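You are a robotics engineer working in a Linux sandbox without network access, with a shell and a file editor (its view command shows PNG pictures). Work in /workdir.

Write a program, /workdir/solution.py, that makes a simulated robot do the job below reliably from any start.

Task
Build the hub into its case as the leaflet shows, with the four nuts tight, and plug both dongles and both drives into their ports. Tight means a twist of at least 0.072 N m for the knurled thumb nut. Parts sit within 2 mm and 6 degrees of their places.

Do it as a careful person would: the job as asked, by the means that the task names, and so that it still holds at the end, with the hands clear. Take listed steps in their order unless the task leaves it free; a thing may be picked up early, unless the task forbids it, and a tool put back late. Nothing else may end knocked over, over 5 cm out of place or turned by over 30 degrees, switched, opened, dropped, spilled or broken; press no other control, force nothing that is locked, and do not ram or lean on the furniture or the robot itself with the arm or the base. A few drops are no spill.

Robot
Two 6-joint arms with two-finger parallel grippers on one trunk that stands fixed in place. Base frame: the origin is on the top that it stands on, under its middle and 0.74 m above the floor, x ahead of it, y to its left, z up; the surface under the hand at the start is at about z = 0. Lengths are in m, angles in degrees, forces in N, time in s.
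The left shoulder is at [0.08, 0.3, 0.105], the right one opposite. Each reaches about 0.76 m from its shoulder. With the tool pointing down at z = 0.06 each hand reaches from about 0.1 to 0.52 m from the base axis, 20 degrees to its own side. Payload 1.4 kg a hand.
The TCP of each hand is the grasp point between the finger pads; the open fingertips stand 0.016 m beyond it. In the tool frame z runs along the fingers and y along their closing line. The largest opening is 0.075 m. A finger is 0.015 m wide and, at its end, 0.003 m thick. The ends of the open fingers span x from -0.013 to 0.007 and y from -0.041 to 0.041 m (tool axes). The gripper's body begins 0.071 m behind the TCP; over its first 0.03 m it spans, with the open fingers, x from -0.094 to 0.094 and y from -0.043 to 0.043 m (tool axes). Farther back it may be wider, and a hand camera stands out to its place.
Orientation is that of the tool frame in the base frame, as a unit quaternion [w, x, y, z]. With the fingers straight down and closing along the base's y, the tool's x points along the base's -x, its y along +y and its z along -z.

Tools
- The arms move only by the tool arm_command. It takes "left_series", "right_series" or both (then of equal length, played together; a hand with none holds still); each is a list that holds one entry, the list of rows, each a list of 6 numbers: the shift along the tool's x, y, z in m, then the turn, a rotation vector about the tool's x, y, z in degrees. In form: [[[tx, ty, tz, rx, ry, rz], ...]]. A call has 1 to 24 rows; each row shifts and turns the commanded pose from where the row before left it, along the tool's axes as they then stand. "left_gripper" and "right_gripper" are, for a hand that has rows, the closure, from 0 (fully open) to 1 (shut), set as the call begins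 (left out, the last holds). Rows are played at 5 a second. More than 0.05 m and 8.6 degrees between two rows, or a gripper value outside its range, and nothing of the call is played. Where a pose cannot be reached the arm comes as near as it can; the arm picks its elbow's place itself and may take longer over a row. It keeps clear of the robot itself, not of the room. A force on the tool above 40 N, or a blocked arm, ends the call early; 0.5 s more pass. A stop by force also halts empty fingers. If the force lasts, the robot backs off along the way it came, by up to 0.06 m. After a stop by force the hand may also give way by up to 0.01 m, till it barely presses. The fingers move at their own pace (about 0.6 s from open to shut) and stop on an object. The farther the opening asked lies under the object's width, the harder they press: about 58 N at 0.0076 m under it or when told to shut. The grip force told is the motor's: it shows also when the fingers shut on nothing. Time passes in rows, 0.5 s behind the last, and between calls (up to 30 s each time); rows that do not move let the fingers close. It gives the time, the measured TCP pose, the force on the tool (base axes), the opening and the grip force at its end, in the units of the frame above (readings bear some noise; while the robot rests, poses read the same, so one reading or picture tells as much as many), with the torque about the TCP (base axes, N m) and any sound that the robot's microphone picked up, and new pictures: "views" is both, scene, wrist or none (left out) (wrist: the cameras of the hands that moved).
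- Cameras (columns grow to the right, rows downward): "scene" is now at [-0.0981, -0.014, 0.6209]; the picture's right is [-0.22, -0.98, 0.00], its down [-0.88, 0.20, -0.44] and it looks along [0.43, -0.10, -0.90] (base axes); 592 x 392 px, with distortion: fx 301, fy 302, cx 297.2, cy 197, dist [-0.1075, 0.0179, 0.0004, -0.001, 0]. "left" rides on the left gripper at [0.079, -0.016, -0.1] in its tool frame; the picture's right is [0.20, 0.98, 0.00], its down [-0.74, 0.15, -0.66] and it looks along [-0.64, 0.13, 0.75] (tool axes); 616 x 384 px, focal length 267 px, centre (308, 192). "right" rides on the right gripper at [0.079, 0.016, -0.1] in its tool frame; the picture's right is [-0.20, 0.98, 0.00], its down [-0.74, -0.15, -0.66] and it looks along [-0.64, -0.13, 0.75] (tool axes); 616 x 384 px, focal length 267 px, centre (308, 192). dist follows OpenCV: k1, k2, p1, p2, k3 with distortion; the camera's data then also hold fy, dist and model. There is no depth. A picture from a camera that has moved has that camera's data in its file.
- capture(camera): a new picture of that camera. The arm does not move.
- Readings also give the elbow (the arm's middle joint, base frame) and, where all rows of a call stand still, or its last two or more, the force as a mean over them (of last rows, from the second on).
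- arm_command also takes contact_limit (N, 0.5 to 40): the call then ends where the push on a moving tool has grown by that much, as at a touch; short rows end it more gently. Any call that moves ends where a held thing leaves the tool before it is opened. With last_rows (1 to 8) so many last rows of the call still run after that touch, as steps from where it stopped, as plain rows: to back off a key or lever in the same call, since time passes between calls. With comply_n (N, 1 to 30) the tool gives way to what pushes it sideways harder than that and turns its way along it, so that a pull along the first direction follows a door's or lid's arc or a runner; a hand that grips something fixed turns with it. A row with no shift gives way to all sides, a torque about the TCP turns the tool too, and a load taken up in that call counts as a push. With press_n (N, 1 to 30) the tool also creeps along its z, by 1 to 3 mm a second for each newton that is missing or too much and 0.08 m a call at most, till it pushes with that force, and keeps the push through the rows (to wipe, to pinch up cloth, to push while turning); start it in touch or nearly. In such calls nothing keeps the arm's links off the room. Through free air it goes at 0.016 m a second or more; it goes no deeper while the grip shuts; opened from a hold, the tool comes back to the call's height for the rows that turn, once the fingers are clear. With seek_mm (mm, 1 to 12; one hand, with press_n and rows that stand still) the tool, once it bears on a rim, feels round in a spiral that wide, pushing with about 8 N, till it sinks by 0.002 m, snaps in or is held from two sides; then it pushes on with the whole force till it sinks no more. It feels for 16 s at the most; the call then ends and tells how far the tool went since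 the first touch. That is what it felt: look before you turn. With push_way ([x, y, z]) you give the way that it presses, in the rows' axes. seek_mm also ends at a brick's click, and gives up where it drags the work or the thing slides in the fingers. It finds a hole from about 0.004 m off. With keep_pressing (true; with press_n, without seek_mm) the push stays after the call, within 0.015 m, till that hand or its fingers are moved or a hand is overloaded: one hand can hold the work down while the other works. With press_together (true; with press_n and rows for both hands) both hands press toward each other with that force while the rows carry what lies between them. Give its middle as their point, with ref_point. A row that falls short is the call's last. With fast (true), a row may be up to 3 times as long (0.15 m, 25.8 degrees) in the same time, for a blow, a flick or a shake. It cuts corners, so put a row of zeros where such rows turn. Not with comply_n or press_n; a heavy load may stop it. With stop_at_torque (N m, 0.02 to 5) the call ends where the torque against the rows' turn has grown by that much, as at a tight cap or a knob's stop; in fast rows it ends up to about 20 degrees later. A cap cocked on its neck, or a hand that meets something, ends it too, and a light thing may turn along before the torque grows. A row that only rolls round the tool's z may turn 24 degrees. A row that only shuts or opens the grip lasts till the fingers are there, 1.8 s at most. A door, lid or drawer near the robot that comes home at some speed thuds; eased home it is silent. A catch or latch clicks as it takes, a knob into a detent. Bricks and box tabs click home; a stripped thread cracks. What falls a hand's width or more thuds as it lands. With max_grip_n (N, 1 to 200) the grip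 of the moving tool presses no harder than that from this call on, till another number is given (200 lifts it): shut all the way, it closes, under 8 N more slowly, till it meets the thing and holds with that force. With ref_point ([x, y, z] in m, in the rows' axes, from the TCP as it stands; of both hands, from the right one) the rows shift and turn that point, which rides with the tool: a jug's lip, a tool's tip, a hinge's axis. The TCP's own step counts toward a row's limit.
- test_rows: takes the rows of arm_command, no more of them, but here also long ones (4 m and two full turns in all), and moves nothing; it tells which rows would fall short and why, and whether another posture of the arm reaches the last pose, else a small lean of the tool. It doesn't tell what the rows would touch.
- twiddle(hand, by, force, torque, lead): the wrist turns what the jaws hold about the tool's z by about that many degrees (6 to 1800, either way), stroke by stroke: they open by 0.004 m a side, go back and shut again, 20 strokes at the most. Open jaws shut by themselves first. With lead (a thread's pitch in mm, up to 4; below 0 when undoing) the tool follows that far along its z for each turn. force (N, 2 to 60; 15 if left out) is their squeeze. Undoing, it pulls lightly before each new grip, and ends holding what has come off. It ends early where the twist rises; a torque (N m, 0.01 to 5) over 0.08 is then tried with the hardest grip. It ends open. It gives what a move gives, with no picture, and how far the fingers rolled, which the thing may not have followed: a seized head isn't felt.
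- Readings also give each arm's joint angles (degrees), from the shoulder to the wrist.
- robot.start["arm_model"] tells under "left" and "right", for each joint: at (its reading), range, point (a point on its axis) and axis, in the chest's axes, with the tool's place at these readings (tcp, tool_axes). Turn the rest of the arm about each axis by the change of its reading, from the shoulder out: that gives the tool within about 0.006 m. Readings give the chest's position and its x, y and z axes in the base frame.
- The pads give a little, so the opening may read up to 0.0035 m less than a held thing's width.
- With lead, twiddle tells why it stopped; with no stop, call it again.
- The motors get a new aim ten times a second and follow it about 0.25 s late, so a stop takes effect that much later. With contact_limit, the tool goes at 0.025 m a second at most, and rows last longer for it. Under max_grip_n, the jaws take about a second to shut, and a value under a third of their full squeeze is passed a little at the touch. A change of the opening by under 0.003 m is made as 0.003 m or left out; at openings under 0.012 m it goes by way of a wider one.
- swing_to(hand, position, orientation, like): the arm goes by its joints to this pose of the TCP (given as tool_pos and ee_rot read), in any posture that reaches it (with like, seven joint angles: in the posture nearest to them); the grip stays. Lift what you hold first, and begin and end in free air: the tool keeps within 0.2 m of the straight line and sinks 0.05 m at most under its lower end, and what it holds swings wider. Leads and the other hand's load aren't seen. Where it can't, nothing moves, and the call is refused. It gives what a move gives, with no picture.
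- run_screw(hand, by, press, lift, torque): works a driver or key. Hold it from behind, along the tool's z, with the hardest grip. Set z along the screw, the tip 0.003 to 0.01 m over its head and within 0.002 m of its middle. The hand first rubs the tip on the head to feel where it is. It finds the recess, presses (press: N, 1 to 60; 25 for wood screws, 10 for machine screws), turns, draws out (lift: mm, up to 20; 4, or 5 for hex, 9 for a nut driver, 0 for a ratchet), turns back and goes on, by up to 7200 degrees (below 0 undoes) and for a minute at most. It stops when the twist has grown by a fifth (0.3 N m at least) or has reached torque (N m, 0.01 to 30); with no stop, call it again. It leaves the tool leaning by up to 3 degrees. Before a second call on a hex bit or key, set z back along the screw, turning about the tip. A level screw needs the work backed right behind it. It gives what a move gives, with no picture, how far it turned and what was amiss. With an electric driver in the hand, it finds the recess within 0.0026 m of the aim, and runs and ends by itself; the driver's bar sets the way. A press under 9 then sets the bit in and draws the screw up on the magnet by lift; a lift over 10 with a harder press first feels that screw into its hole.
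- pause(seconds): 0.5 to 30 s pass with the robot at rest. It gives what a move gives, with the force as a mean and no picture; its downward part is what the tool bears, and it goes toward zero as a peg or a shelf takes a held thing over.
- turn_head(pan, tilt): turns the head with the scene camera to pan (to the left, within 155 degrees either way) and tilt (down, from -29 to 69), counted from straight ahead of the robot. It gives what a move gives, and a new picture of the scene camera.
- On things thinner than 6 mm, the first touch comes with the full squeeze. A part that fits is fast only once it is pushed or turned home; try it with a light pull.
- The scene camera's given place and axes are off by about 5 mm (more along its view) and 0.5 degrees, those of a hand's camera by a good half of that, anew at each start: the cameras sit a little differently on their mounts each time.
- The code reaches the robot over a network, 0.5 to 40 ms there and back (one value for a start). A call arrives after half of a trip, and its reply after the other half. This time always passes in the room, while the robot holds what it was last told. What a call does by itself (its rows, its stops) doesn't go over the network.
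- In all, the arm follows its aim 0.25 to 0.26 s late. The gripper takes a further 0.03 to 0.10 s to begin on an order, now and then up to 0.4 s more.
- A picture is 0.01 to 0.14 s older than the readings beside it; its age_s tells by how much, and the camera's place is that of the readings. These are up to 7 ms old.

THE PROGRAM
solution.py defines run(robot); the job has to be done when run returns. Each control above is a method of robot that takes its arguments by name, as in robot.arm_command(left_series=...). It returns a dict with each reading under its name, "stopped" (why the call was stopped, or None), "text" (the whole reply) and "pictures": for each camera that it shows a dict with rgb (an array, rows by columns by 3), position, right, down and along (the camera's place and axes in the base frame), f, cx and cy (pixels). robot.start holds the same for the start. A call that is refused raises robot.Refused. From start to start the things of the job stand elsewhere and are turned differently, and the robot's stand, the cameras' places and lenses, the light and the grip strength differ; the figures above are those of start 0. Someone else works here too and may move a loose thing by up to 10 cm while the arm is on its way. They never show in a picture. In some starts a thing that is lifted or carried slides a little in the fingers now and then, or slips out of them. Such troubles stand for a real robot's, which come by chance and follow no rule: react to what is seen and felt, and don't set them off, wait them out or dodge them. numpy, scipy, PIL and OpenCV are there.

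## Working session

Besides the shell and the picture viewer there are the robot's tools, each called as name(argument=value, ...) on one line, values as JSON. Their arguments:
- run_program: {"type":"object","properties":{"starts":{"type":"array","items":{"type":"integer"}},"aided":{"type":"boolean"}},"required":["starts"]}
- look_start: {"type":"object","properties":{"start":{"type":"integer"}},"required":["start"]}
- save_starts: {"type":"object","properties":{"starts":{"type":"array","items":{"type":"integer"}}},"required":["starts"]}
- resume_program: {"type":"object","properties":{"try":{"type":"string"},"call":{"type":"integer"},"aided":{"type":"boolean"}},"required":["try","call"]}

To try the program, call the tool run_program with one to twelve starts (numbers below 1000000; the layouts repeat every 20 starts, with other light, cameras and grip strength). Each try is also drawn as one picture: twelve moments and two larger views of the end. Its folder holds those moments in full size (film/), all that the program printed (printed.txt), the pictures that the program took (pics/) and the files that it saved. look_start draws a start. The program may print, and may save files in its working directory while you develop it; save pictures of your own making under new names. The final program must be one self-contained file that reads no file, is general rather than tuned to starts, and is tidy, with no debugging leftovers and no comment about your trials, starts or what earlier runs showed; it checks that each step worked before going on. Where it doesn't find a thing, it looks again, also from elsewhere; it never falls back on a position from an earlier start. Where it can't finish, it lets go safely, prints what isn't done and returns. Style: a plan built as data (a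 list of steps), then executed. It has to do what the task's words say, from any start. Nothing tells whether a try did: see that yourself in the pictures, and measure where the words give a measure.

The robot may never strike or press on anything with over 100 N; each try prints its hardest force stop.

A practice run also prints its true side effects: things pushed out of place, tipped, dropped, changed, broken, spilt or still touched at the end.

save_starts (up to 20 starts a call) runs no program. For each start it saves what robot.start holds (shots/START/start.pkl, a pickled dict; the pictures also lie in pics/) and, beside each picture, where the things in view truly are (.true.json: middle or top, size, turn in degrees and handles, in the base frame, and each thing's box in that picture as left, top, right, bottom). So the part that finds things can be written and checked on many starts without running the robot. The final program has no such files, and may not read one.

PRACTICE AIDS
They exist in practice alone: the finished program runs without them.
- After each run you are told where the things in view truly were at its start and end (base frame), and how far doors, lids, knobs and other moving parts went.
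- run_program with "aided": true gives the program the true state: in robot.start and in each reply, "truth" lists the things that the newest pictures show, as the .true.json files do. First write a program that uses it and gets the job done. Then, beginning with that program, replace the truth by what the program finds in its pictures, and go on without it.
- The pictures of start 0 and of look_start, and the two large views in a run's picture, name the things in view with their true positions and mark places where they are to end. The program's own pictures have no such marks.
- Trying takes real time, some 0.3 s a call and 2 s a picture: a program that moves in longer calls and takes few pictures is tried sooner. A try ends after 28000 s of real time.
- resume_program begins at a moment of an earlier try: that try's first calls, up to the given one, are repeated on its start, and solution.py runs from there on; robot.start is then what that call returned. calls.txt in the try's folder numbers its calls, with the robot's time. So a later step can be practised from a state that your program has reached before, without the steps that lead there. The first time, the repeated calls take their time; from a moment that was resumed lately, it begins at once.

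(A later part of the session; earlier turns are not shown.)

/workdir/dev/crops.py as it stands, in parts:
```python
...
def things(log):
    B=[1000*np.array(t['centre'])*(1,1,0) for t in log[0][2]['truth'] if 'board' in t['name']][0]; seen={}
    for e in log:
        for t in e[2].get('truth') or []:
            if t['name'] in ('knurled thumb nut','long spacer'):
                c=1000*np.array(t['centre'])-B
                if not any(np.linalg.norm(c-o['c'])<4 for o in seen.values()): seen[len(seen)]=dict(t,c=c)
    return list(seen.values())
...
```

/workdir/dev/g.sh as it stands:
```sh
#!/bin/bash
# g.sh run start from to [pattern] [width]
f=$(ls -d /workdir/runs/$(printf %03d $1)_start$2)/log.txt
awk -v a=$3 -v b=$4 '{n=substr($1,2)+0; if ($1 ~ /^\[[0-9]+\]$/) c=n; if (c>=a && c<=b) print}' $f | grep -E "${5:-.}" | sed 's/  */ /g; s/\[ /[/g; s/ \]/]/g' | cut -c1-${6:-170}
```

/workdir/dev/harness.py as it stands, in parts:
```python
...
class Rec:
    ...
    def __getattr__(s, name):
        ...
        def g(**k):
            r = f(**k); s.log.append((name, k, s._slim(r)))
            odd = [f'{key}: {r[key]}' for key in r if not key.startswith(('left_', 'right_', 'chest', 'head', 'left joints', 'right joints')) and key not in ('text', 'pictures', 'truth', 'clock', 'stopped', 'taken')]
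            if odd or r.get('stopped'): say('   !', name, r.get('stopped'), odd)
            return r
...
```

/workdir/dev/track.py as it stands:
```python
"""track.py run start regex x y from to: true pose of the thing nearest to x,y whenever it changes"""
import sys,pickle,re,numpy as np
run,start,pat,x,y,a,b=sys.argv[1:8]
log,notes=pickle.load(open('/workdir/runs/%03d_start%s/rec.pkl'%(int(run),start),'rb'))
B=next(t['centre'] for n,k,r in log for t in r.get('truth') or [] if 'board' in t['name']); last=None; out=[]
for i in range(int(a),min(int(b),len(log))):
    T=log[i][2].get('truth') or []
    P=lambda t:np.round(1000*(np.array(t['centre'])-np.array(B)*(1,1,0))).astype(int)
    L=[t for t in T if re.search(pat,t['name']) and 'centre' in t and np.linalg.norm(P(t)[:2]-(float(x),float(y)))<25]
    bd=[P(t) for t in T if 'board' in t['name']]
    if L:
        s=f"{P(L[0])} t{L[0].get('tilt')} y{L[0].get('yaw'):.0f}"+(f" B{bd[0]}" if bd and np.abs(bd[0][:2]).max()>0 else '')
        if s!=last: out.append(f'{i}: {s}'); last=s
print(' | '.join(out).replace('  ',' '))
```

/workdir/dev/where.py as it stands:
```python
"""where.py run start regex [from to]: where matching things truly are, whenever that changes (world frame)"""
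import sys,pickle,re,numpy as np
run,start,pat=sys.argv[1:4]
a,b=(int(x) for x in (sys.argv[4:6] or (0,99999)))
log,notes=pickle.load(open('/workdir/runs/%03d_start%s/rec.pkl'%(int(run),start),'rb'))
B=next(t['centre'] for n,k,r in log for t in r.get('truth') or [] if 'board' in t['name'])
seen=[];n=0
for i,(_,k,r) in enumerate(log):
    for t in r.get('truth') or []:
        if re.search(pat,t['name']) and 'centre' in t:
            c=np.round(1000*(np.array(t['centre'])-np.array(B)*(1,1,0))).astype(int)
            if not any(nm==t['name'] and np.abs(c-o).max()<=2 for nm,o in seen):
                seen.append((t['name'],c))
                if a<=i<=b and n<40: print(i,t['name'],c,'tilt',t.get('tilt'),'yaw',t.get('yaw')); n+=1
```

```bash
cd /workdir && dev/g.sh 42 201 690 1400 'STEP|pick|RETRY|identify|locate nut|blocked|hold|tight|!|confirm' 140; python dev/where.py 42 201 nut 740 1400 | cut -c1-70 | tr '\n' ';' | sed 's/knurled thumb nut//g; s/  */ /g'
```

```text
[690] ! arm_command None ['stops so far: 2, the hardest at 40 N']
[691] ! arm_command None ['stops so far: 2, the hardest at 40 N']
[692] ! arm_command None ['stops so far: 2, the hardest at 40 N']
[693] ! arm_command None ['stops so far: 2, the hardest at 40 N']
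[694] ! arm_command None ['stops so far: 2, the hardest at 40 N']
[695] ! arm_command None ['stops so far: 2, the hardest at 40 N']
[696] ! arm_command None ['stops so far: 2, the hardest at 40 N']
[697] ! arm_command None ['stops so far: 2, the hardest at 40 N']
[699] ! arm_command None ['stops so far: 2, the hardest at 40 N']
[700] ! arm_command None ['stops so far: 2, the hardest at 40 N']
[701] ! arm_command None ['stops so far: 2, the hardest at 40 N']
[702] ! arm_command None ['stops so far: 2, the hardest at 40 N']
[703] ! arm_command None ['stops so far: 2, the hardest at 40 N']
[704] ! arm_command None ['stops so far: 2, the hardest at 40 N']
[705] ! arm_command None ['stops so far: 2, the hardest at 40 N']
[706] ! arm_command None ['stops so far: 2, the hardest at 40 N']
[707] ! arm_command None ['stops so far: 2, the hardest at 40 N']
[708] ! arm_command None ['stops so far: 2, the hardest at 40 N']
[709] ! arm_command None ['stops so far: 2, the hardest at 40 N']
[710] ! arm_command None ['stops so far: 2, the hardest at 40 N']
[712] ! arm_command None ['stops so far: 2, the hardest at 40 N']
[713] ! arm_command None ['stops so far: 2, the hardest at 40 N']
[714] ! arm_command None ['stops so far: 2, the hardest at 40 N']
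[715] ! arm_command None ['stops so far: 2, the hardest at 40 N']
[716] ! arm_command None ['stops so far: 2, the hardest at 40 N']
[717] ! arm_command None ['stops so far: 2, the hardest at 40 N']
[718] ! arm_command None ['stops so far: 2, the hardest at 40 N']
[719] ! arm_command None ['stops so far: 2, the hardest at 40 N']
[720] ! arm_command None ['stops so far: 2, the hardest at 40 N']
[721] ! arm_command None ['stops so far: 2, the hardest at 40 N']
[722] ! arm_command None ['stops so far: 2, the hardest at 40 N']
[723] ! arm_command None ['stops so far: 2, the hardest at 40 N']
[725] ! arm_command None ['stops so far: 2, the hardest at 40 N']
[726] ! arm_command None ['stops so far: 2, the hardest at 40 N']
[727] ! arm_command None ['stops so far: 2, the hardest at 40 N']
[728] ! arm_command None ['stops so far: 2, the hardest at 40 N']
[729] ! arm_command None ['stops so far: 2, the hardest at 40 N']
[730] ! arm_command None ['stops so far: 2, the hardest at 40 N']
[731] ! arm_command None ['stops so far: 2, the hardest at 40 N']
[732] ! arm_command None ['stops so far: 2, the hardest at 40 N']
[733] ! arm_command None ['stops so far: 2, the hardest at 40 N']
[734] ! arm_command None ['stops so far: 2, the hardest at 40 N']
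[735] ! arm_command None ['stops so far: 2, the hardest at 40 N']
[736] ! arm_command None ['stops so far: 2, the hardest at 40 N']
[738] ! arm_command None ['stops so far: 2, the hardest at 40 N']
[739] ! arm_command None ['stops so far: 2, the hardest at 40 N']
[740] ! arm_command None ['stops so far: 2, the hardest at 40 N']
[741] ! arm_command None ['stops so far: 2, the hardest at 40 N']
[742] ! arm_command None ['stops so far: 2, the hardest at 40 N']
[743] ! arm_command None ['stops so far: 2, the hardest at 40 N']
[744] ! arm_command None ['stops so far: 2, the hardest at 40 N']
[745] ! arm_command None ['stops so far: 2, the hardest at 40 N']
[746] ! arm_command None ['stops so far: 2, the hardest at 40 N']
[747] ! arm_command None ['stops so far: 2, the hardest at 40 N']
[748] ! arm_command None ['stops so far: 2, the hardest at 40 N']
[749] ! arm_command None ['stops so far: 2, the hardest at 40 N']
[751] ! arm_command None ['stops so far: 2, the hardest at 40 N']
[752] ! arm_command None ['stops so far: 2, the hardest at 40 N']
[753] ! arm_command None ['stops so far: 2, the hardest at 40 N']
[754] ! arm_command None ['stops so far: 2, the hardest at 40 N']
[755] ! arm_command None ['stops so far: 2, the hardest at 40 N']
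[755] tight 0.07 [-0.01 0. -0.01 -0.01 -0. 0.07 0.14 0.04 0.13] 64
[756] ! arm_command None ['stops so far: 2, the hardest at 40 N']
[757] ! arm_command None ['stops so far: 2, the hardest at 40 N']
[758] ! arm_command None ['stops so far: 2, the hardest at 40 N']
[759] locate nut note 197 share 0.86 n 48 [-33.2 23.31 61.39] [-0.41 0.19 0.79 0. 0. 0.]
[759] confirm 0.86 48 [-0.41 0.19 0.79]
[759] STEP 12 screw nut [23.4 -23.4 29.1]
[759] pick nut right [34.87 -224.45 6.] lean 90.0 yaw,tilt [-94.39 0.] -> [-125. -75. 16.2] [-30. 0.] merit -33.47
[760] ! arm_command None ['stops so far: 2, the hardest at 40 N']
[761] ! arm_command None ['stops so far: 2, the hardest at 40 N']
[762] ! arm_command None ['stops so far: 2, the hardest at 40 N']
[763] ! arm_command None ['stops so far: 2, the hardest at 40 N']
[764] locate nut note 199 share 0.76 n 76 [33.79 -225.45 6.] [-1. 0. 1.07 -0. 1.67 0.]
[765] ! arm_command None ['stops so far: 2, the hardest at 40 N']
[766] ! arm_command None ['stops so far: 2, the hardest at 40 N']
[767] ! arm_command None ['stops so far: 2, the hardest at 40 N']
[768] ! arm_command None ['stops so far: 2, the hardest at 40 N']
[769] ! arm_command None ['stops so far: 2, the hardest at 40 N']
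[771] ! arm_command None ['stops so far: 2, the hardest at 40 N']
[772] ! arm_command None ['stops so far: 2, the hardest at 40 N']
[774] ! arm_command None ['stops so far: 2, the hardest at 40 N']
[775] ! arm_command None ['stops so far: 2, the hardest at 40 N']
[776] ! arm_command None ['stops so far: 2, the hardest at 40 N']
[777] ! arm_command None ['stops so far: 2, the hardest at 40 N']
[777] pick nut right [-124.08 -74.02 16.2] lean 90.0 yaw,tilt [-30.01 -38.] -> [-125. -75. 18.5] [60. 38.] merit -8.26
[778] ! arm_command None ['stops so far: 2, the hardest at 40 N']
[779] ! arm_command None ['stops so far: 2, the hardest at 40 N']
[780] locate nut note 205 share 0.87 n 35 [-123.88 -75.02 16.2] [-0.77 0. 0.67 0. 0.66 0.]
[781] ! arm_command None ['stops so far: 2, the hardest at 40 N']
[782] ! arm_command None ['stops so far: 2, the hardest at 40 N']
[783] ! arm_command None ['stops so far: 2, the hardest at 40 N']
[784] ! arm_command None ['stops so far: 2, the hardest at 40 N']
[784] TROUBLE in pick : the hand does not get down to the nut
[784] RETRY the hand does not get down to the nut
[785] ! arm_command None ['stops so far: 2, the hardest at 40 N']
[786] ! arm_command None ['stops so far: 2, the hardest at 40 N']
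[786] pick nut right [-123.88 -75.02 16.2] lean 90.0 yaw,tilt [150.66 38.] -> [-125. -75. 17.66] [150. -38.] merit -11.31
[787] ! arm_command None ['stops so far: 2, the hardest at 40 N']
[788] ! arm_command None ['stops so far: 2, the hardest at 40 N']
[789] ! arm_command None ['stops so far: 2, the hardest at 40 N']
[790] locate nut note 207 share 0.74 n 71 [-122.94 -75.74 16.2] [-0.16 0. 1.18 0. -0.14 -0.]
[791] ! arm_command None ['stops so far: 2, the hardest at 40 N']
[792] ! arm_command None ['stops so far: 2, the hardest at 40 N']
[793] ! arm_command None ['stops so far: 2, the hardest at 40 N']
[794] ! arm_command None ['stops so far: 2, the hardest at 40 N']
[796] ! arm_command None ['stops so far: 2, the hardest at 40 N']
[797] ! arm_command None ['stops so far: 2, the hardest at 40 N']
[799] ! arm_command None ['stops so far: 2, the hardest at 40 N']
[800] ! arm_command None ['stops so far: 2, the hardest at 40 N']
[801] ! arm_command None ['stops so far: 2, the hardest at 40 N']
[802] ! arm_command None ['stops so far: 2, the hardest at 40 N']
[802] pick nut left [-124.51 -76. 14.75] lean 0.0 yaw,tilt [-90. 0.] -> [13.4 -23.4 60.6] [74.88 0.] merit -5.2
[803] ! arm_command None ['stops so far: 2, the hardest at 40 N']
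[804] ! arm_command None ['stops so far: 2, the hardest at 40 N']
[805] ! arm_command None ['stops so far: 2, the hardest at 40 N']
[806] ! arm_command None ['stops so far: 2, the hardest at 40 N']
[807] ! arm_command None ['stops so far: 2, the hardest at 40 N']
[808] locate nut note 213 share 0.92 n 48 [-125.25 -75.23 14.75] [0.3 1.02 0. 0. 0. 0.]
[809] ! arm_command None ['stops so far: 2, the hardest at 40 N']
[810] ! arm_command None ['stops so far: 2, the hardest at 40 N']
[811] ! arm_command None ['stops so far: 2, the hardest at 40 N']
[812] ! arm_command None ['stops so far: 2, the hardest at 40 N']
[814] ! arm_command None ['stops so far: 2, the hardest at 40 N']
[815] ! arm_command None ['stops so far: 2, the hardest at 40 N']
[816] ! arm_command None ['stops so far: 2, the hardest at 40 N']
[817] ! arm_command None ['stops so far: 2, the hardest at 40 N']
[819] ! arm_command None ['stops so far: 2, the hardest at 40 N']
[820] ! arm_command None ['stops so far: 2, the hardest at 40 N']
[821] ! arm_command None ['stops so far: 2, the hardest at 40 N']
[822] blocked [0.25 0.45 -1.34] [-0.41 -0.14 -0.12]
[823] ! arm_command None ['stops so far: 2, the hardest at 40 N']
[824] ! arm_command None ['stops so far: 2, the hardest at 40 N']
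[825] ! arm_command None ['stops so far: 2, the hardest at 40 N']
[826] ! arm_command None ['stops so far: 2, the hardest at 40 N']
[827] ! arm_command None ['stops so far: 2, the hardest at 40 N']
[828] ! arm_command None ['stops so far: 2, the hardest at 40 N']
[829] ! arm_command None ['stops so far: 2, the hardest at 40 N']
[830] ! arm_command None ['stops so far: 2, the hardest at 40 N']
[831] ! arm_command None ['stops so far: 2, the hardest at 40 N']
[832] ! arm_command None ['stops so far: 2, the hardest at 40 N']
[832] hold 30 0.0 7
[833] ! arm_command None ['stops so far: 2, the hardest at 40 N']
[834] ! arm_command None ['stops so far: 2, the hardest at 40 N']
[835] ! arm_command None ['stops so far: 2, the hardest at 40 N']
[836] ! arm_command None ['stops so far: 2, the hardest at 40 N']
[838] ! arm_command None ['stops so far: 2, the hardest at 40 N']
[839] ! arm_command None ['stops so far: 2, the hardest at 40 N']
[840] ! arm_command None ['stops so far: 2, the hardest at 40 N']
[841] ! arm_command None ['stops so far: 2, the hardest at 40 N']
[842] ! arm_command None ['stops so far: 2, the hardest at 40 N']
[843] ! arm_command None ['stops so far: 2, the hardest at 40 N']
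[844] ! arm_command None ['stops so far: 2, the hardest at 40 N']
[845] ! arm_command None ['stops so far: 2, the hardest at 40 N']
[846] ! arm_command None ['stops so far: 2, the hardest at 40 N']
[847] ! arm_command None ['stops so far: 2, the hardest at 40 N']
[848] ! arm_command None ['stops so far: 2, the hardest at 40 N']
[849] ! arm_command None ['stops so far: 2, the hardest at 40 N']
[850] ! arm_command None ['stops so far: 2, the hardest at 40 N']
[852] ! arm_command None ['stops so far: 2, the hardest at 40 N']
[853] ! arm_command None ['stops so far: 2, the hardest at 40 N']
[854] ! arm_command None ['stops so far: 2, the hardest at 40 N']
[855] ! arm_command None ['stops so far: 2, the hardest at 40 N']
[856] ! arm_command None ['stops so far: 2, the hardest at 40 N']
[857] ! arm_command None ['stops so far: 2, the hardest at 40 N']
[858] ! arm_command None ['stops so far: 2, the hardest at 40 N']
[859] ! arm_command None ['stops so far: 2, the hardest at 40 N']
[860] ! arm_command None ['stops so far: 2, the hardest at 40 N']
[861] ! arm_command None ['stops so far: 2, the hardest at 40 N']
[862] ! arm_command None ['stops so far: 2, the hardest at 40 N']
[863] ! arm_command None ['stops so far: 2, the hardest at 40 N']
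[864] ! arm_command None ['stops so far: 2, the hardest at 40 N']
[866] ! arm_command None ['stops so far: 2, the hardest at 40 N']
[867] ! arm_command None ['stops so far: 2, the hardest at 40 N']
[868] ! arm_command None ['stops so far: 2, the hardest at 40 N']
[869] ! arm_command None ['stops so far: 2, the hardest at 40 N']
[870] ! arm_command None ['stops so far: 2, the hardest at 40 N']
[871] ! arm_command None ['stops so far: 2, the hardest at 40 N']
[872] ! arm_command None ['stops so far: 2, the hardest at 40 N']
[873] ! arm_command None ['stops so far: 2, the hardest at 40 N']
[874] ! arm_command None ['stops so far: 2, the hardest at 40 N']
[875] ! arm_command None ['stops so far: 2, the hardest at 40 N']
[876] ! arm_command None ['stops so far: 2, the hardest at 40 N']
[877] ! arm_command None ['stops so far: 2, the hardest at 40 N']
[878] ! arm_command None ['stops so far: 2, the hardest at 40 N']
[880] ! arm_command None ['stops so far: 2, the hardest at 40 N']
[881] ! arm_command None ['stops so far: 2, the hardest at 40 N']
[882] ! arm_command None ['stops so far: 2, the hardest at 40 N']
[883] ! arm_command None ['stops so far: 2, the hardest at 40 N']
[884] ! arm_command None ['stops so far: 2, the hardest at 40 N']
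[885] ! arm_command None ['stops so far: 2, the hardest at 40 N']
[886] ! arm_command None ['stops so far: 2, the hardest at 40 N']
[887] ! arm_command None ['stops so far: 2, the hardest at 40 N']
[888] ! arm_command None ['stops so far: 2, the hardest at 40 N']
[889] ! arm_command None ['stops so far: 2, the hardest at 40 N']
[890] ! arm_command None ['stops so far: 2, the hardest at 40 N']
[891] ! arm_command None ['stops so far: 2, the hardest at 40 N']
[893] ! arm_command None ['stops so far: 2, the hardest at 40 N']
[894] ! arm_command None ['stops so far: 2, the hardest at 40 N']
[895] ! arm_command None ['stops so far: 2, the hardest at 40 N']
[896] ! arm_command None ['stops so far: 2, the hardest at 40 N']
[897] ! arm_command None ['stops so far: 2, the hardest at 40 N']
[898] ! arm_command None ['stops so far: 2, the hardest at 40 N']
[899] ! arm_command None ['stops so far: 2, the hardest at 40 N']
[900] ! arm_command None ['stops so far: 2, the hardest at 40 N']
[901] ! arm_command None ['stops so far: 2, the hardest at 40 N']
[902] ! arm_command None ['stops so far: 2, the hardest at 40 N']
[903] ! arm_command None ['stops so far: 2, the hardest at 40 N']
[904] ! arm_command None ['stops so far: 2, the hardest at 40 N']
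[906] ! arm_command None ['stops so far: 2, the hardest at 40 N']
[907] ! arm_command None ['stops so far: 2, the hardest at 40 N']
[908] ! arm_command None ['stops so far: 2, the hardest at 40 N']
[909] ! arm_command None ['stops so far: 2, the hardest at 40 N']
[910] ! arm_command None ['stops so far: 2, the hardest at 40 N']
[911] ! arm_command None ['stops so far: 2, the hardest at 40 N']
[912] ! arm_command None ['stops so far: 2, the hardest at 40 N']
[913] ! arm_command None ['stops so far: 2, the hardest at 40 N']
[914] ! arm_command None ['stops so far: 2, the hardest at 40 N']
[915] ! arm_command None ['stops so far: 2, the hardest at 40 N']
[916] ! arm_command None ['stops so far: 2, the hardest at 40 N']
[917] ! arm_command None ['stops so far: 2, the hardest at 40 N']
[919] ! arm_command None ['stops so far: 2, the hardest at 40 N']
[920] ! arm_command None ['stops so far: 2, the hardest at 40 N']
[921] ! arm_command None ['stops so far: 2, the hardest at 40 N']
[922] ! arm_command None ['stops so far: 2, the hardest at 40 N']
< truncated lines 226-470 >
... at 40 N']
[1177] ! arm_command None ['stops so far: 2, the hardest at 40 N']
[1178] ! arm_command None ['stops so far: 2, the hardest at 40 N']
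[1179] ! arm_command None ['stops so far: 2, the hardest at 40 N']
[1180] ! arm_command None ['stops so far: 2, the hardest at 40 N']
[1181] ! arm_command None ['stops so far: 2, the hardest at 40 N']
[1182] ! arm_command None ['stops so far: 2, the hardest at 40 N']
[1183] ! arm_command None ['stops so far: 2, the hardest at 40 N']
[1184] ! arm_command None ['stops so far: 2, the hardest at 40 N']
[1185] ! arm_command None ['stops so far: 2, the hardest at 40 N']
[1187] ! arm_command None ['stops so far: 2, the hardest at 40 N']
[1188] ! arm_command None ['stops so far: 2, the hardest at 40 N']
[1189] ! arm_command None ['stops so far: 2, the hardest at 40 N']
[1190] ! arm_command None ['stops so far: 2, the hardest at 40 N']
[1191] ! arm_command None ['stops so far: 2, the hardest at 40 N']
[1192] ! arm_command None ['stops so far: 2, the hardest at 40 N']
[1193] ! arm_command None ['stops so far: 2, the hardest at 40 N']
[1194] ! arm_command None ['stops so far: 2, the hardest at 40 N']
[1195] ! arm_command None ['stops so far: 2, the hardest at 40 N']
[1196] ! arm_command None ['stops so far: 2, the hardest at 40 N']
[1197] ! arm_command None ['stops so far: 2, the hardest at 40 N']
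[1198] ! arm_command None ['stops so far: 2, the hardest at 40 N']
[1199] ! arm_command None ['stops so far: 2, the hardest at 40 N']
[1201] ! arm_command None ['stops so far: 2, the hardest at 40 N']
[1202] ! arm_command None ['stops so far: 2, the hardest at 40 N']
[1203] ! arm_command None ['stops so far: 2, the hardest at 40 N']
[1204] ! arm_command None ['stops so far: 2, the hardest at 40 N']
[1205] ! arm_command None ['stops so far: 2, the hardest at 40 N']
[1206] ! arm_command None ['stops so far: 2, the hardest at 40 N']
[1207] ! arm_command None ['stops so far: 2, the hardest at 40 N']
[1208] ! arm_command None ['stops so far: 2, the hardest at 40 N']
[1209] ! arm_command None ['stops so far: 2, the hardest at 40 N']
[1210] ! arm_command None ['stops so far: 2, the hardest at 40 N']
[1211] ! arm_command None ['stops so far: 2, the hardest at 40 N']
[1212] ! arm_command None ['stops so far: 2, the hardest at 40 N']
[1213] ! arm_command None ['stops so far: 2, the hardest at 40 N']
[1215] ! arm_command None ['stops so far: 2, the hardest at 40 N']
[1216] ! arm_command None ['stops so far: 2, the hardest at 40 N']
[1217] ! arm_command None ['stops so far: 2, the hardest at 40 N']
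[1218] ! arm_command None ['stops so far: 2, the hardest at 40 N']
[1219] ! arm_command None ['stops so far: 2, the hardest at 40 N']
[1220] ! arm_command None ['stops so far: 2, the hardest at 40 N']
[1221] ! arm_command None ['stops so far: 2, the hardest at 40 N']
[1222] ! arm_command None ['stops so far: 2, the hardest at 40 N']
[1223] ! arm_command None ['stops so far: 2, the hardest at 40 N']
[1224] ! arm_command None ['stops so far: 2, the hardest at 40 N']
[1225] ! arm_command None ['stops so far: 2, the hardest at 40 N']
[1226] ! arm_command None ['stops so far: 2, the hardest at 40 N']
[1228] ! arm_command None ['stops so far: 2, the hardest at 40 N']
[1229] ! arm_command None ['stops so far: 2, the hardest at 40 N']
[1229] RETRY the nut has fallen off its post
[1230] ! arm_command None ['stops so far: 2, the hardest at 40 N']
[1231] ! arm_command None ['stops so far: 2, the hardest at 40 N']
[1232] ! arm_command None ['stops so far: 2, the hardest at 40 N']
[1233] ! arm_command None ['stops so far: 2, the hardest at 40 N']
[1234] ! arm_command None ['stops so far: 2, the hardest at 40 N']
[1236] ! arm_command None ['stops so far: 2, the hardest at 40 N']
[1237] ! arm_command None ['stops so far: 2, the hardest at 40 N']
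[1239] ! arm_command None ['stops so far: 2, the hardest at 40 N']
[1241] ! arm_command None ['stops so far: 2, the hardest at 40 N']
[1243] ! arm_command None ['stops so far: 2, the hardest at 40 N']
[1244] identify nut [64.56 71.91 14.75] 0.98 90.0 [63.15 70.8 16.2] -152.3
[1244] pick nut left [63.15 70.8 16.2] lean 90.0 yaw,tilt [-62.3 38.] -> [-125. -75. 17.66] [-150. -38.] merit -13.29
[1245] ! arm_command None ['stops so far: 2, the hardest at 40 N']
[1246] ! arm_command None ['stops so far: 2, the hardest at 40 N']
[1247] ! arm_command None ['stops so far: 2, the hardest at 40 N']
[1248] locate nut note 278 share 0.82 n 52 [62.74 72.72 16.2] [-0.53 0. 1.88 -0. -1.59 -0.]
[1249] ! arm_command None ['stops so far: 2, the hardest at 40 N']
[1250] ! arm_command None ['stops so far: 2, the hardest at 40 N']
[1251] ! arm_command None ['stops so far: 2, the hardest at 40 N']
[1252] ! arm_command None ['stops so far: 2, the hardest at 40 N']
[1254] ! arm_command None ['stops so far: 2, the hardest at 40 N']
[1255] ! arm_command None ['stops so far: 2, the hardest at 40 N']
[1256] ! arm_command None ['stops so far: 2, the hardest at 40 N']
[1258] ! arm_command None ['stops so far: 2, the hardest at 40 N']
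[1259] ! arm_command None ['stops so far: 2, the hardest at 40 N']
[1260] ! arm_command None ['stops so far: 2, the hardest at 40 N']
[1261] ! arm_command None ['stops so far: 2, the hardest at 40 N']
[1261] pick nut left [-123.57 -74.27 14.75] lean 0.0 yaw,tilt [-90. 0.] -> [13.4 23.4 60.6] [28.64 0.] merit -7.29
[1262] ! arm_command None ['stops so far: 2, the hardest at 40 N']
[1263] ! arm_command None ['stops so far: 2, the hardest at 40 N']
[1264] locate nut note 284 share 0.88 n 53 [-124.59 -75.45 14.75] [-0.48 1.48 0. 0. 0. 0.]
[1265] ! arm_command None ['stops so far: 2, the hardest at 40 N']
[1266] ! arm_command None ['stops so far: 2, the hardest at 40 N']
[1267] ! arm_command None ['stops so far: 2, the hardest at 40 N']
[1268] ! arm_command None ['stops so far: 2, the hardest at 40 N']
[1269] ! arm_command None ['stops so far: 2, the hardest at 40 N']
[1271] ! arm_command None ['stops so far: 2, the hardest at 40 N']
[1272] ! arm_command None ['stops so far: 2, the hardest at 40 N']
[1273] ! arm_command None ['stops so far: 2, the hardest at 40 N']
[1274] ! arm_command None ['stops so far: 2, the hardest at 40 N']
[1276] ! arm_command None ['stops so far: 2, the hardest at 40 N']
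[1277] ! arm_command None ['stops so far: 2, the hardest at 40 N']
[1278] ! arm_command None ['stops so far: 2, the hardest at 40 N']
[1279] ! arm_command None ['stops so far: 2, the hardest at 40 N']
[1280] ! arm_command None ['stops so far: 2, the hardest at 40 N']
[1281] blocked [0.35 0.24 -1.01] [-0.17 0.16 -0.02]
[1282] ! arm_command None ['stops so far: 2, the hardest at 40 N']
[1283] ! arm_command None ['stops so far: 2, the hardest at 40 N']
[1284] ! arm_command None ['stops so far: 2, the hardest at 40 N']
[1285] ! arm_command None ['stops so far: 2, the hardest at 40 N']
[1286] ! arm_command None ['stops so far: 2, the hardest at 40 N']
[1287] ! arm_command None ['stops so far: 2, the hardest at 40 N']
[1288] ! arm_command None ['stops so far: 2, the hardest at 40 N']
[1288] hold 30 0.0 5
[1289] ! arm_command None ['stops so far: 2, the hardest at 40 N']
[1290] ! arm_command None ['stops so far: 2, the hardest at 40 N']
[1291] ! arm_command None ['stops so far: 2, the hardest at 40 N']
[1292] ! arm_command None ['stops so far: 2, the hardest at 40 N']
[1293] ! arm_command None ['stops so far: 2, the hardest at 40 N']
[1295] ! arm_command None ['stops so far: 2, the hardest at 40 N']
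[1296] ! arm_command None ['stops so far: 2, the hardest at 40 N']
[1297] ! arm_command None ['stops so far: 2, the hardest at 40 N']
[1298] ! arm_command None ['stops so far: 2, the hardest at 40 N']
[1299] ! arm_command None ['stops so far: 2, the hardest at 40 N']
[1300] ! arm_command None ['stops so far: 2, the hardest at 40 N']
[1301] ! arm_command None ['stops so far: 2, the hardest at 40 N']
[1302] ! arm_command None ['stops so far: 2, the hardest at 40 N']
[1303] ! arm_command None ['stops so far: 2, the hardest at 40 N']
[1304] ! arm_command None ['stops so far: 2, the hardest at 40 N']
[1305] ! arm_command None ['stops so far: 2, the hardest at 40 N']
[1306] ! arm_command None ['stops so far: 2, the hardest at 40 N']
[1307] ! arm_command None ['stops so far: 2, the hardest at 40 N']
[1309] ! arm_command None ['stops so far: 2, the hardest at 40 N']
[1310] ! arm_command None ['stops so far: 2, the hardest at 40 N']
[1311] ! arm_command None ['stops so far: 2, the hardest at 40 N']
[1312] ! arm_command None ['stops so far: 2, the hardest at 40 N']
[1313] ! arm_command None ['stops so far: 2, the hardest at 40 N']
[1314] ! arm_command None ['stops so far: 2, the hardest at 40 N']
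[1315] ! arm_command None ['stops so far: 2, the hardest at 40 N']
[1316] ! arm_command None ['stops so far: 2, the hardest at 40 N']
[1317] ! arm_command None ['stops so far: 2, the hardest at 40 N']
[1318] ! arm_command None ['stops so far: 2, the hardest at 40 N']
[1319] ! arm_command None ['stops so far: 2, the hardest at 40 N']
[1320] ! arm_command None ['stops so far: 2, the hardest at 40 N']
[1321] ! arm_command None ['stops so far: 2, the hardest at 40 N']
[1323] ! arm_command None ['stops so far: 2, the hardest at 40 N']
[1324] ! arm_command None ['stops so far: 2, the hardest at 40 N']
[1325] ! arm_command None ['stops so far: 2, the hardest at 40 N']
[1326] ! arm_command None ['stops so far: 2, the hardest at 40 N']
[1327] ! arm_command None ['stops so far: 2, the hardest at 40 N']
[1328] ! arm_command None ['stops so far: 2, the hardest at 40 N']
[1329] ! arm_command None ['stops so far: 2, the hardest at 40 N']
[1330] ! arm_command None ['stops so far: 2, the hardest at 40 N']
[1331] ! arm_command None ['stops so far: 2, the hardest at 40 N']
[1332] ! arm_command None ['stops so far: 2, the hardest at 40 N']
[1333] ! arm_command None ['stops so far: 2, the hardest at 40 N']
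[1334] ! arm_command None ['stops so far: 2, the hardest at 40 N']
[1336] ! arm_command None ['stops so far: 2, the hardest at 40 N']
[1337] ! arm_command None ['stops so far: 2, the hardest at 40 N']
[1338] ! arm_command None ['stops so far: 2, the hardest at 40 N']
[1339] ! arm_command None ['stops so far: 2, the hardest at 40 N']
[1340] ! arm_command None ['stops so far: 2, the hardest at 40 N']
[1341] ! arm_command None ['stops so far: 2, the hardest at 40 N']
[1342] ! arm_command None ['stops so far: 2, the hardest at 40 N']
[1343] ! arm_command None ['stops so far: 2, the hardest at 40 N']
[1344] ! arm_command None ['stops so far: 2, the hardest at 40 N']
[1345] ! arm_command None ['stops so far: 2, the hardest at 40 N']
[1346] ! arm_command None ['stops so far: 2, the hardest at 40 N']
[1347] ! arm_command None ['stops so far: 2, the hardest at 40 N']
[1349] ! arm_command None ['stops so far: 2, the hardest at 40 N']
[1350] ! arm_command None ['stops so far: 2, the hardest at 40 N']
[1351] ! arm_command None ['stops so far: 2, the hardest at 40 N']
[1352] ! arm_command None ['stops so far: 2, the hardest at 40 N']
[1353] ! arm_command None ['stops so far: 2, the hardest at 40 N']
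[1354] ! arm_command None ['stops so far: 2, the hardest at 40 N']
[1355] ! arm_command None ['stops so far: 2, the hardest at 40 N']
[1356] ! arm_command None ['stops so far: 2, the hardest at 40 N']
[1357] ! arm_command None ['stops so far: 2, the hardest at 40 N']
[1358] ! arm_command None ['stops so far: 2, the hardest at 40 N']
[1359] ! arm_command None ['stops so far: 2, the hardest at 40 N']
[1360] ! arm_command None ['stops so far: 2, the hardest at 40 N']
[1362] ! arm_command None ['stops so far: 2, the hardest at 40 N']
[1363] ! arm_command None ['stops so far: 2, the hardest at 40 N']
[1364] ! arm_command None ['stops so far: 2, the hardest at 40 N']
[1365] ! arm_command None ['stops so far: 2, the hardest at 40 N']
[1366] ! arm_command None ['stops so far: 2, the hardest at 40 N']
[1367] ! arm_command None ['stops so far: 2, the hardest at 40 N']
[1368] ! arm_command None ['stops so far: 2, the hardest at 40 N']
[1369] ! arm_command None ['stops so far: 2, the hardest at 40 N']
[1370] ! arm_command None ['stops so far: 2, the hardest at 40 N']
[1371] ! arm_command None ['stops so far: 2, the hardest at 40 N']
[1372] ! arm_command None ['stops so far: 2, the hardest at 40 N']
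[1373] ! arm_command None ['stops so far: 2, the hardest at 40 N']
[1374] ! arm_command None ['stops so far: 2, the hardest at 40 N']
[1376] ! arm_command None ['stops so far: 2, the hardest at 40 N']
[1377] ! arm_command None ['stops so far: 2, the hardest at 40 N']
[1378] ! arm_command None ['stops so far: 2, the hardest at 40 N']
[1379] ! arm_command None ['stops so far: 2, the hardest at 40 N']
[1380] ! arm_command None ['stops so far: 2, the hardest at 40 N']
[1381] ! arm_command None ['stops so far: 2, the hardest at 40 N']
[1382] ! arm_command None ['stops so far: 2, the hardest at 40 N']
[1383] ! arm_command None ['stops so far: 2, the hardest at 40 N']
[1384] ! arm_command None ['stops so far: 2, the hardest at 40 N']
[1385] ! arm_command None ['stops so far: 2, the hardest at 40 N']
[1386] ! arm_command None ['stops so far: 2, the hardest at 40 N']
[1387] ! arm_command None ['stops so far: 2, the hardest at 40 N']
[1389] ! arm_command None ['stops so far: 2, the hardest at 40 N']
[1390] ! arm_command None ['stops so far: 2, the hardest at 40 N']
[1391] ! arm_command None ['stops so far: 2, the hardest at 40 N']
[1392] ! arm_command None ['stops so far: 2, the hardest at 40 N']
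[1393] ! arm_command None ['stops so far: 2, the hardest at 40 N']
[1394] ! arm_command None ['stops so far: 2, the hardest at 40 N']
[1395] ! arm_command None ['stops so far: 2, the hardest at 40 N']
[1396] ! arm_command None ['stops so far: 2, the hardest at 40 N']
[1397] ! arm_command None ['stops so far: 2, the hardest at 40 N']
[1398] ! arm_command None ['stops so far: 2, the hardest at 40 N']
[1399] ! arm_command None ['stops so far: 2, the hardest at 40 N']
[1400] ! arm_command None ['stops so far: 2, the hardest at 40 N']
771 [ 33 -226 15] tilt 90 yaw -1.0;772 [-122 -76 29] tilt 90 yaw 60.0;774 [-124 -76 19] tilt 91 yaw 61.0;776 [-124 -75 16] tilt 90 yaw 61.0;796 [-125 -76 26] tilt 90 yaw 61.0;815 [ 5 -28 77] tilt 0 yaw -121.0;816 [ 11 -23 70] tilt 0 yaw -114.0;819 [ 13 -23 67] tilt 0 yaw -114.0;821 [ 13 -23 63] tilt 0 yaw -120.0;963 [124 -78 24] tilt 1 yaw 92.0;964 [-65 -93 35] tilt 60 yaw 26.0;965 [-126 -77 30] tilt 76 yaw -22.0;979 [ 13 -24 60] tilt 0 yaw 171.0;979 [-33 24 60] tilt 0 yaw -141.0;979 [-33 -23 60] tilt 0 yaw -62.0;1000 [-124 -76 22] tilt 166 yaw 126.0;1016 [ 7 17 76] tilt 180 yaw -76.0;1017 [14 24 73] tilt 180 yaw -68.0;1018 [13 24 68] tilt 180 yaw -68.0;1022 [14 27 67] tilt 180 yaw -69.0;1024 [15 26 64] tilt 179 yaw -69.0;1034 [14 23 65] tilt 171 yaw -99.0;1040 [14 23 62] tilt 172 yaw 80.0;1224 [63 72 16] tilt 90 yaw 26.0;1254 [63 72 26] tilt 90 yaw 26.0;1255 [-105 -68 32] tilt 21 yaw -30.0;1272 [-14 -5 84] tilt 0 yaw 58.0;
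```

```bash
cd /workdir && sed -i "s/key not in ('text', 'pictures', 'truth', 'clock', 'stopped', 'taken')/key not in ('text', 'pictures', 'truth', 'clock', 'stopped', 'taken', 'stops so far')/" dev/harness.py && sed -i 's#| grep -E "${5:-.}"#| grep -v "None \\[.stops so far[^]]*N.\\]$" | grep -E "${5:-.}"#' dev/g.sh && dev/g.sh 42 201 0 700 '!' 200 | head -8; dev/g.sh 42 201 955 1016 'STEP|pick|RETRY|identify|locate nut|load' 150; dev/g.sh 42 201 1016 1230 'blocked|hold|tight|RETRY|confirm' 150; python dev/track.py 42 201 nut -125 -75 960 1016
```

```text
[73] ! arm_command stopped in row 24 (right hand): the force on the tool passed its limit at 40 N (the readings are from after the stop); the commanded pose is now the measured one ['stops so far: 1, 
[75] ! arm_command stopped in row 7 (right hand): the force on the tool passed its limit at 40 N (the readings are from after the stop); the commanded pose is now the measured one ['stops so far: 2, t
[955] locate nut note 232 share 0.81 n 33 [126.47 -78.01 14.75] [4.51 -7.06 -0. 0. 0. 0.]
[962] load note 234 share 0.41 n 34 [-2.45 0.03 12.77] [-0.03 0.62 -0.02 0.05 0. 0.]
[966] load note 236 share 0.86 n 32 [-2.39 0.07 12.7] [-0.03 -0. -0.09 0. 0. 0.]
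[970] pick nut right [-124.66 -76.15 16.2] lean 90.0 yaw,tilt [-29.89 -38.] -> [-125. -75. 18.5] [60. 38.] merit -7.83
[976] locate nut note 238 share 0.5 n 25 [-125.7 -73.8 16.2] [1.52 0. -2.07 0. -0.2 -0.]
[981] TROUBLE in pick : the hand does not get down to the nut
[981] RETRY the hand does not get down to the nut
[983] pick nut right [-125.7 -73.8 16.2] lean 90.0 yaw,tilt [149.92 38.] -> [-125. -75. 17.66] [150. -38.] merit -10.82
[987] locate nut note 240 share 0.69 n 71 [-127.14 -73.51 16.2] [-0.47 0. -1.4 -0. 0.49 0.]
[995] load note 242 share 0.27 n 48 [1.18 -0. 12.62] [0. 0. 0. 0. 0. 0.]
[998] load note 244 share 0.42 n 50 [1.3 0.09 12.81] [-0.09 -0.22 -0.02 0.1 0. 0.]
[1003] pick nut left [-124.32 -74.38 14.75] lean 0.0 yaw,tilt [-90. 0.] -> [13.4 23.4 60.6] [75.54 0.] merit -4.75
[1008] locate nut note 246 share 0.67 n 49 [-125.41 -72.17 14.75] [1.34 2.06 0. 0. 0. 0.]
[1014] load note 248 share 0.38 n 49 [1.28 -0.05 12.09] [-0.02 0.04 -0. -0.03 0.06 -0.]
[1025] blocked [-0.69 -0.47 -2.35] [-1.73 0.67 0.37]
[1033] blocked [0.87 1.32 -1.38] [-0.06 -0.49 -0.51]
[1043] hold 30 0.0 7
[1229] RETRY the nut has fallen off its post
965: [-126 -77  30] t76 y-22 | 967: [-126 -76  21] t76 y-24 | 968: [-125 -77  18] t76 y-24 | 969: [-125 -74  16] t90 y60 | 979: [-125 -74  15] t90 y60 | 981: [-126 -74  16] t90 y60 | 993: [-125 -74  16] t90 y60 | 994: [-125 -74  15] t90 y60 | 996: [-126 -75  26] t90 y60 | 997: [-122 -77  28] t166 y126 | 999: [-123 -78  19] t166 y126 | 1000: [-124 -76  22] t166 y126 | 1001: [-124 -75  19] t166 y127 | 1002: [-125 -74  15] t180 y127 | 1012: [-126 -74  15] t180 y126 | 1013: [-126 -74  14] t180 y126 | 1015: [-126 -74  26] t179 y126
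```

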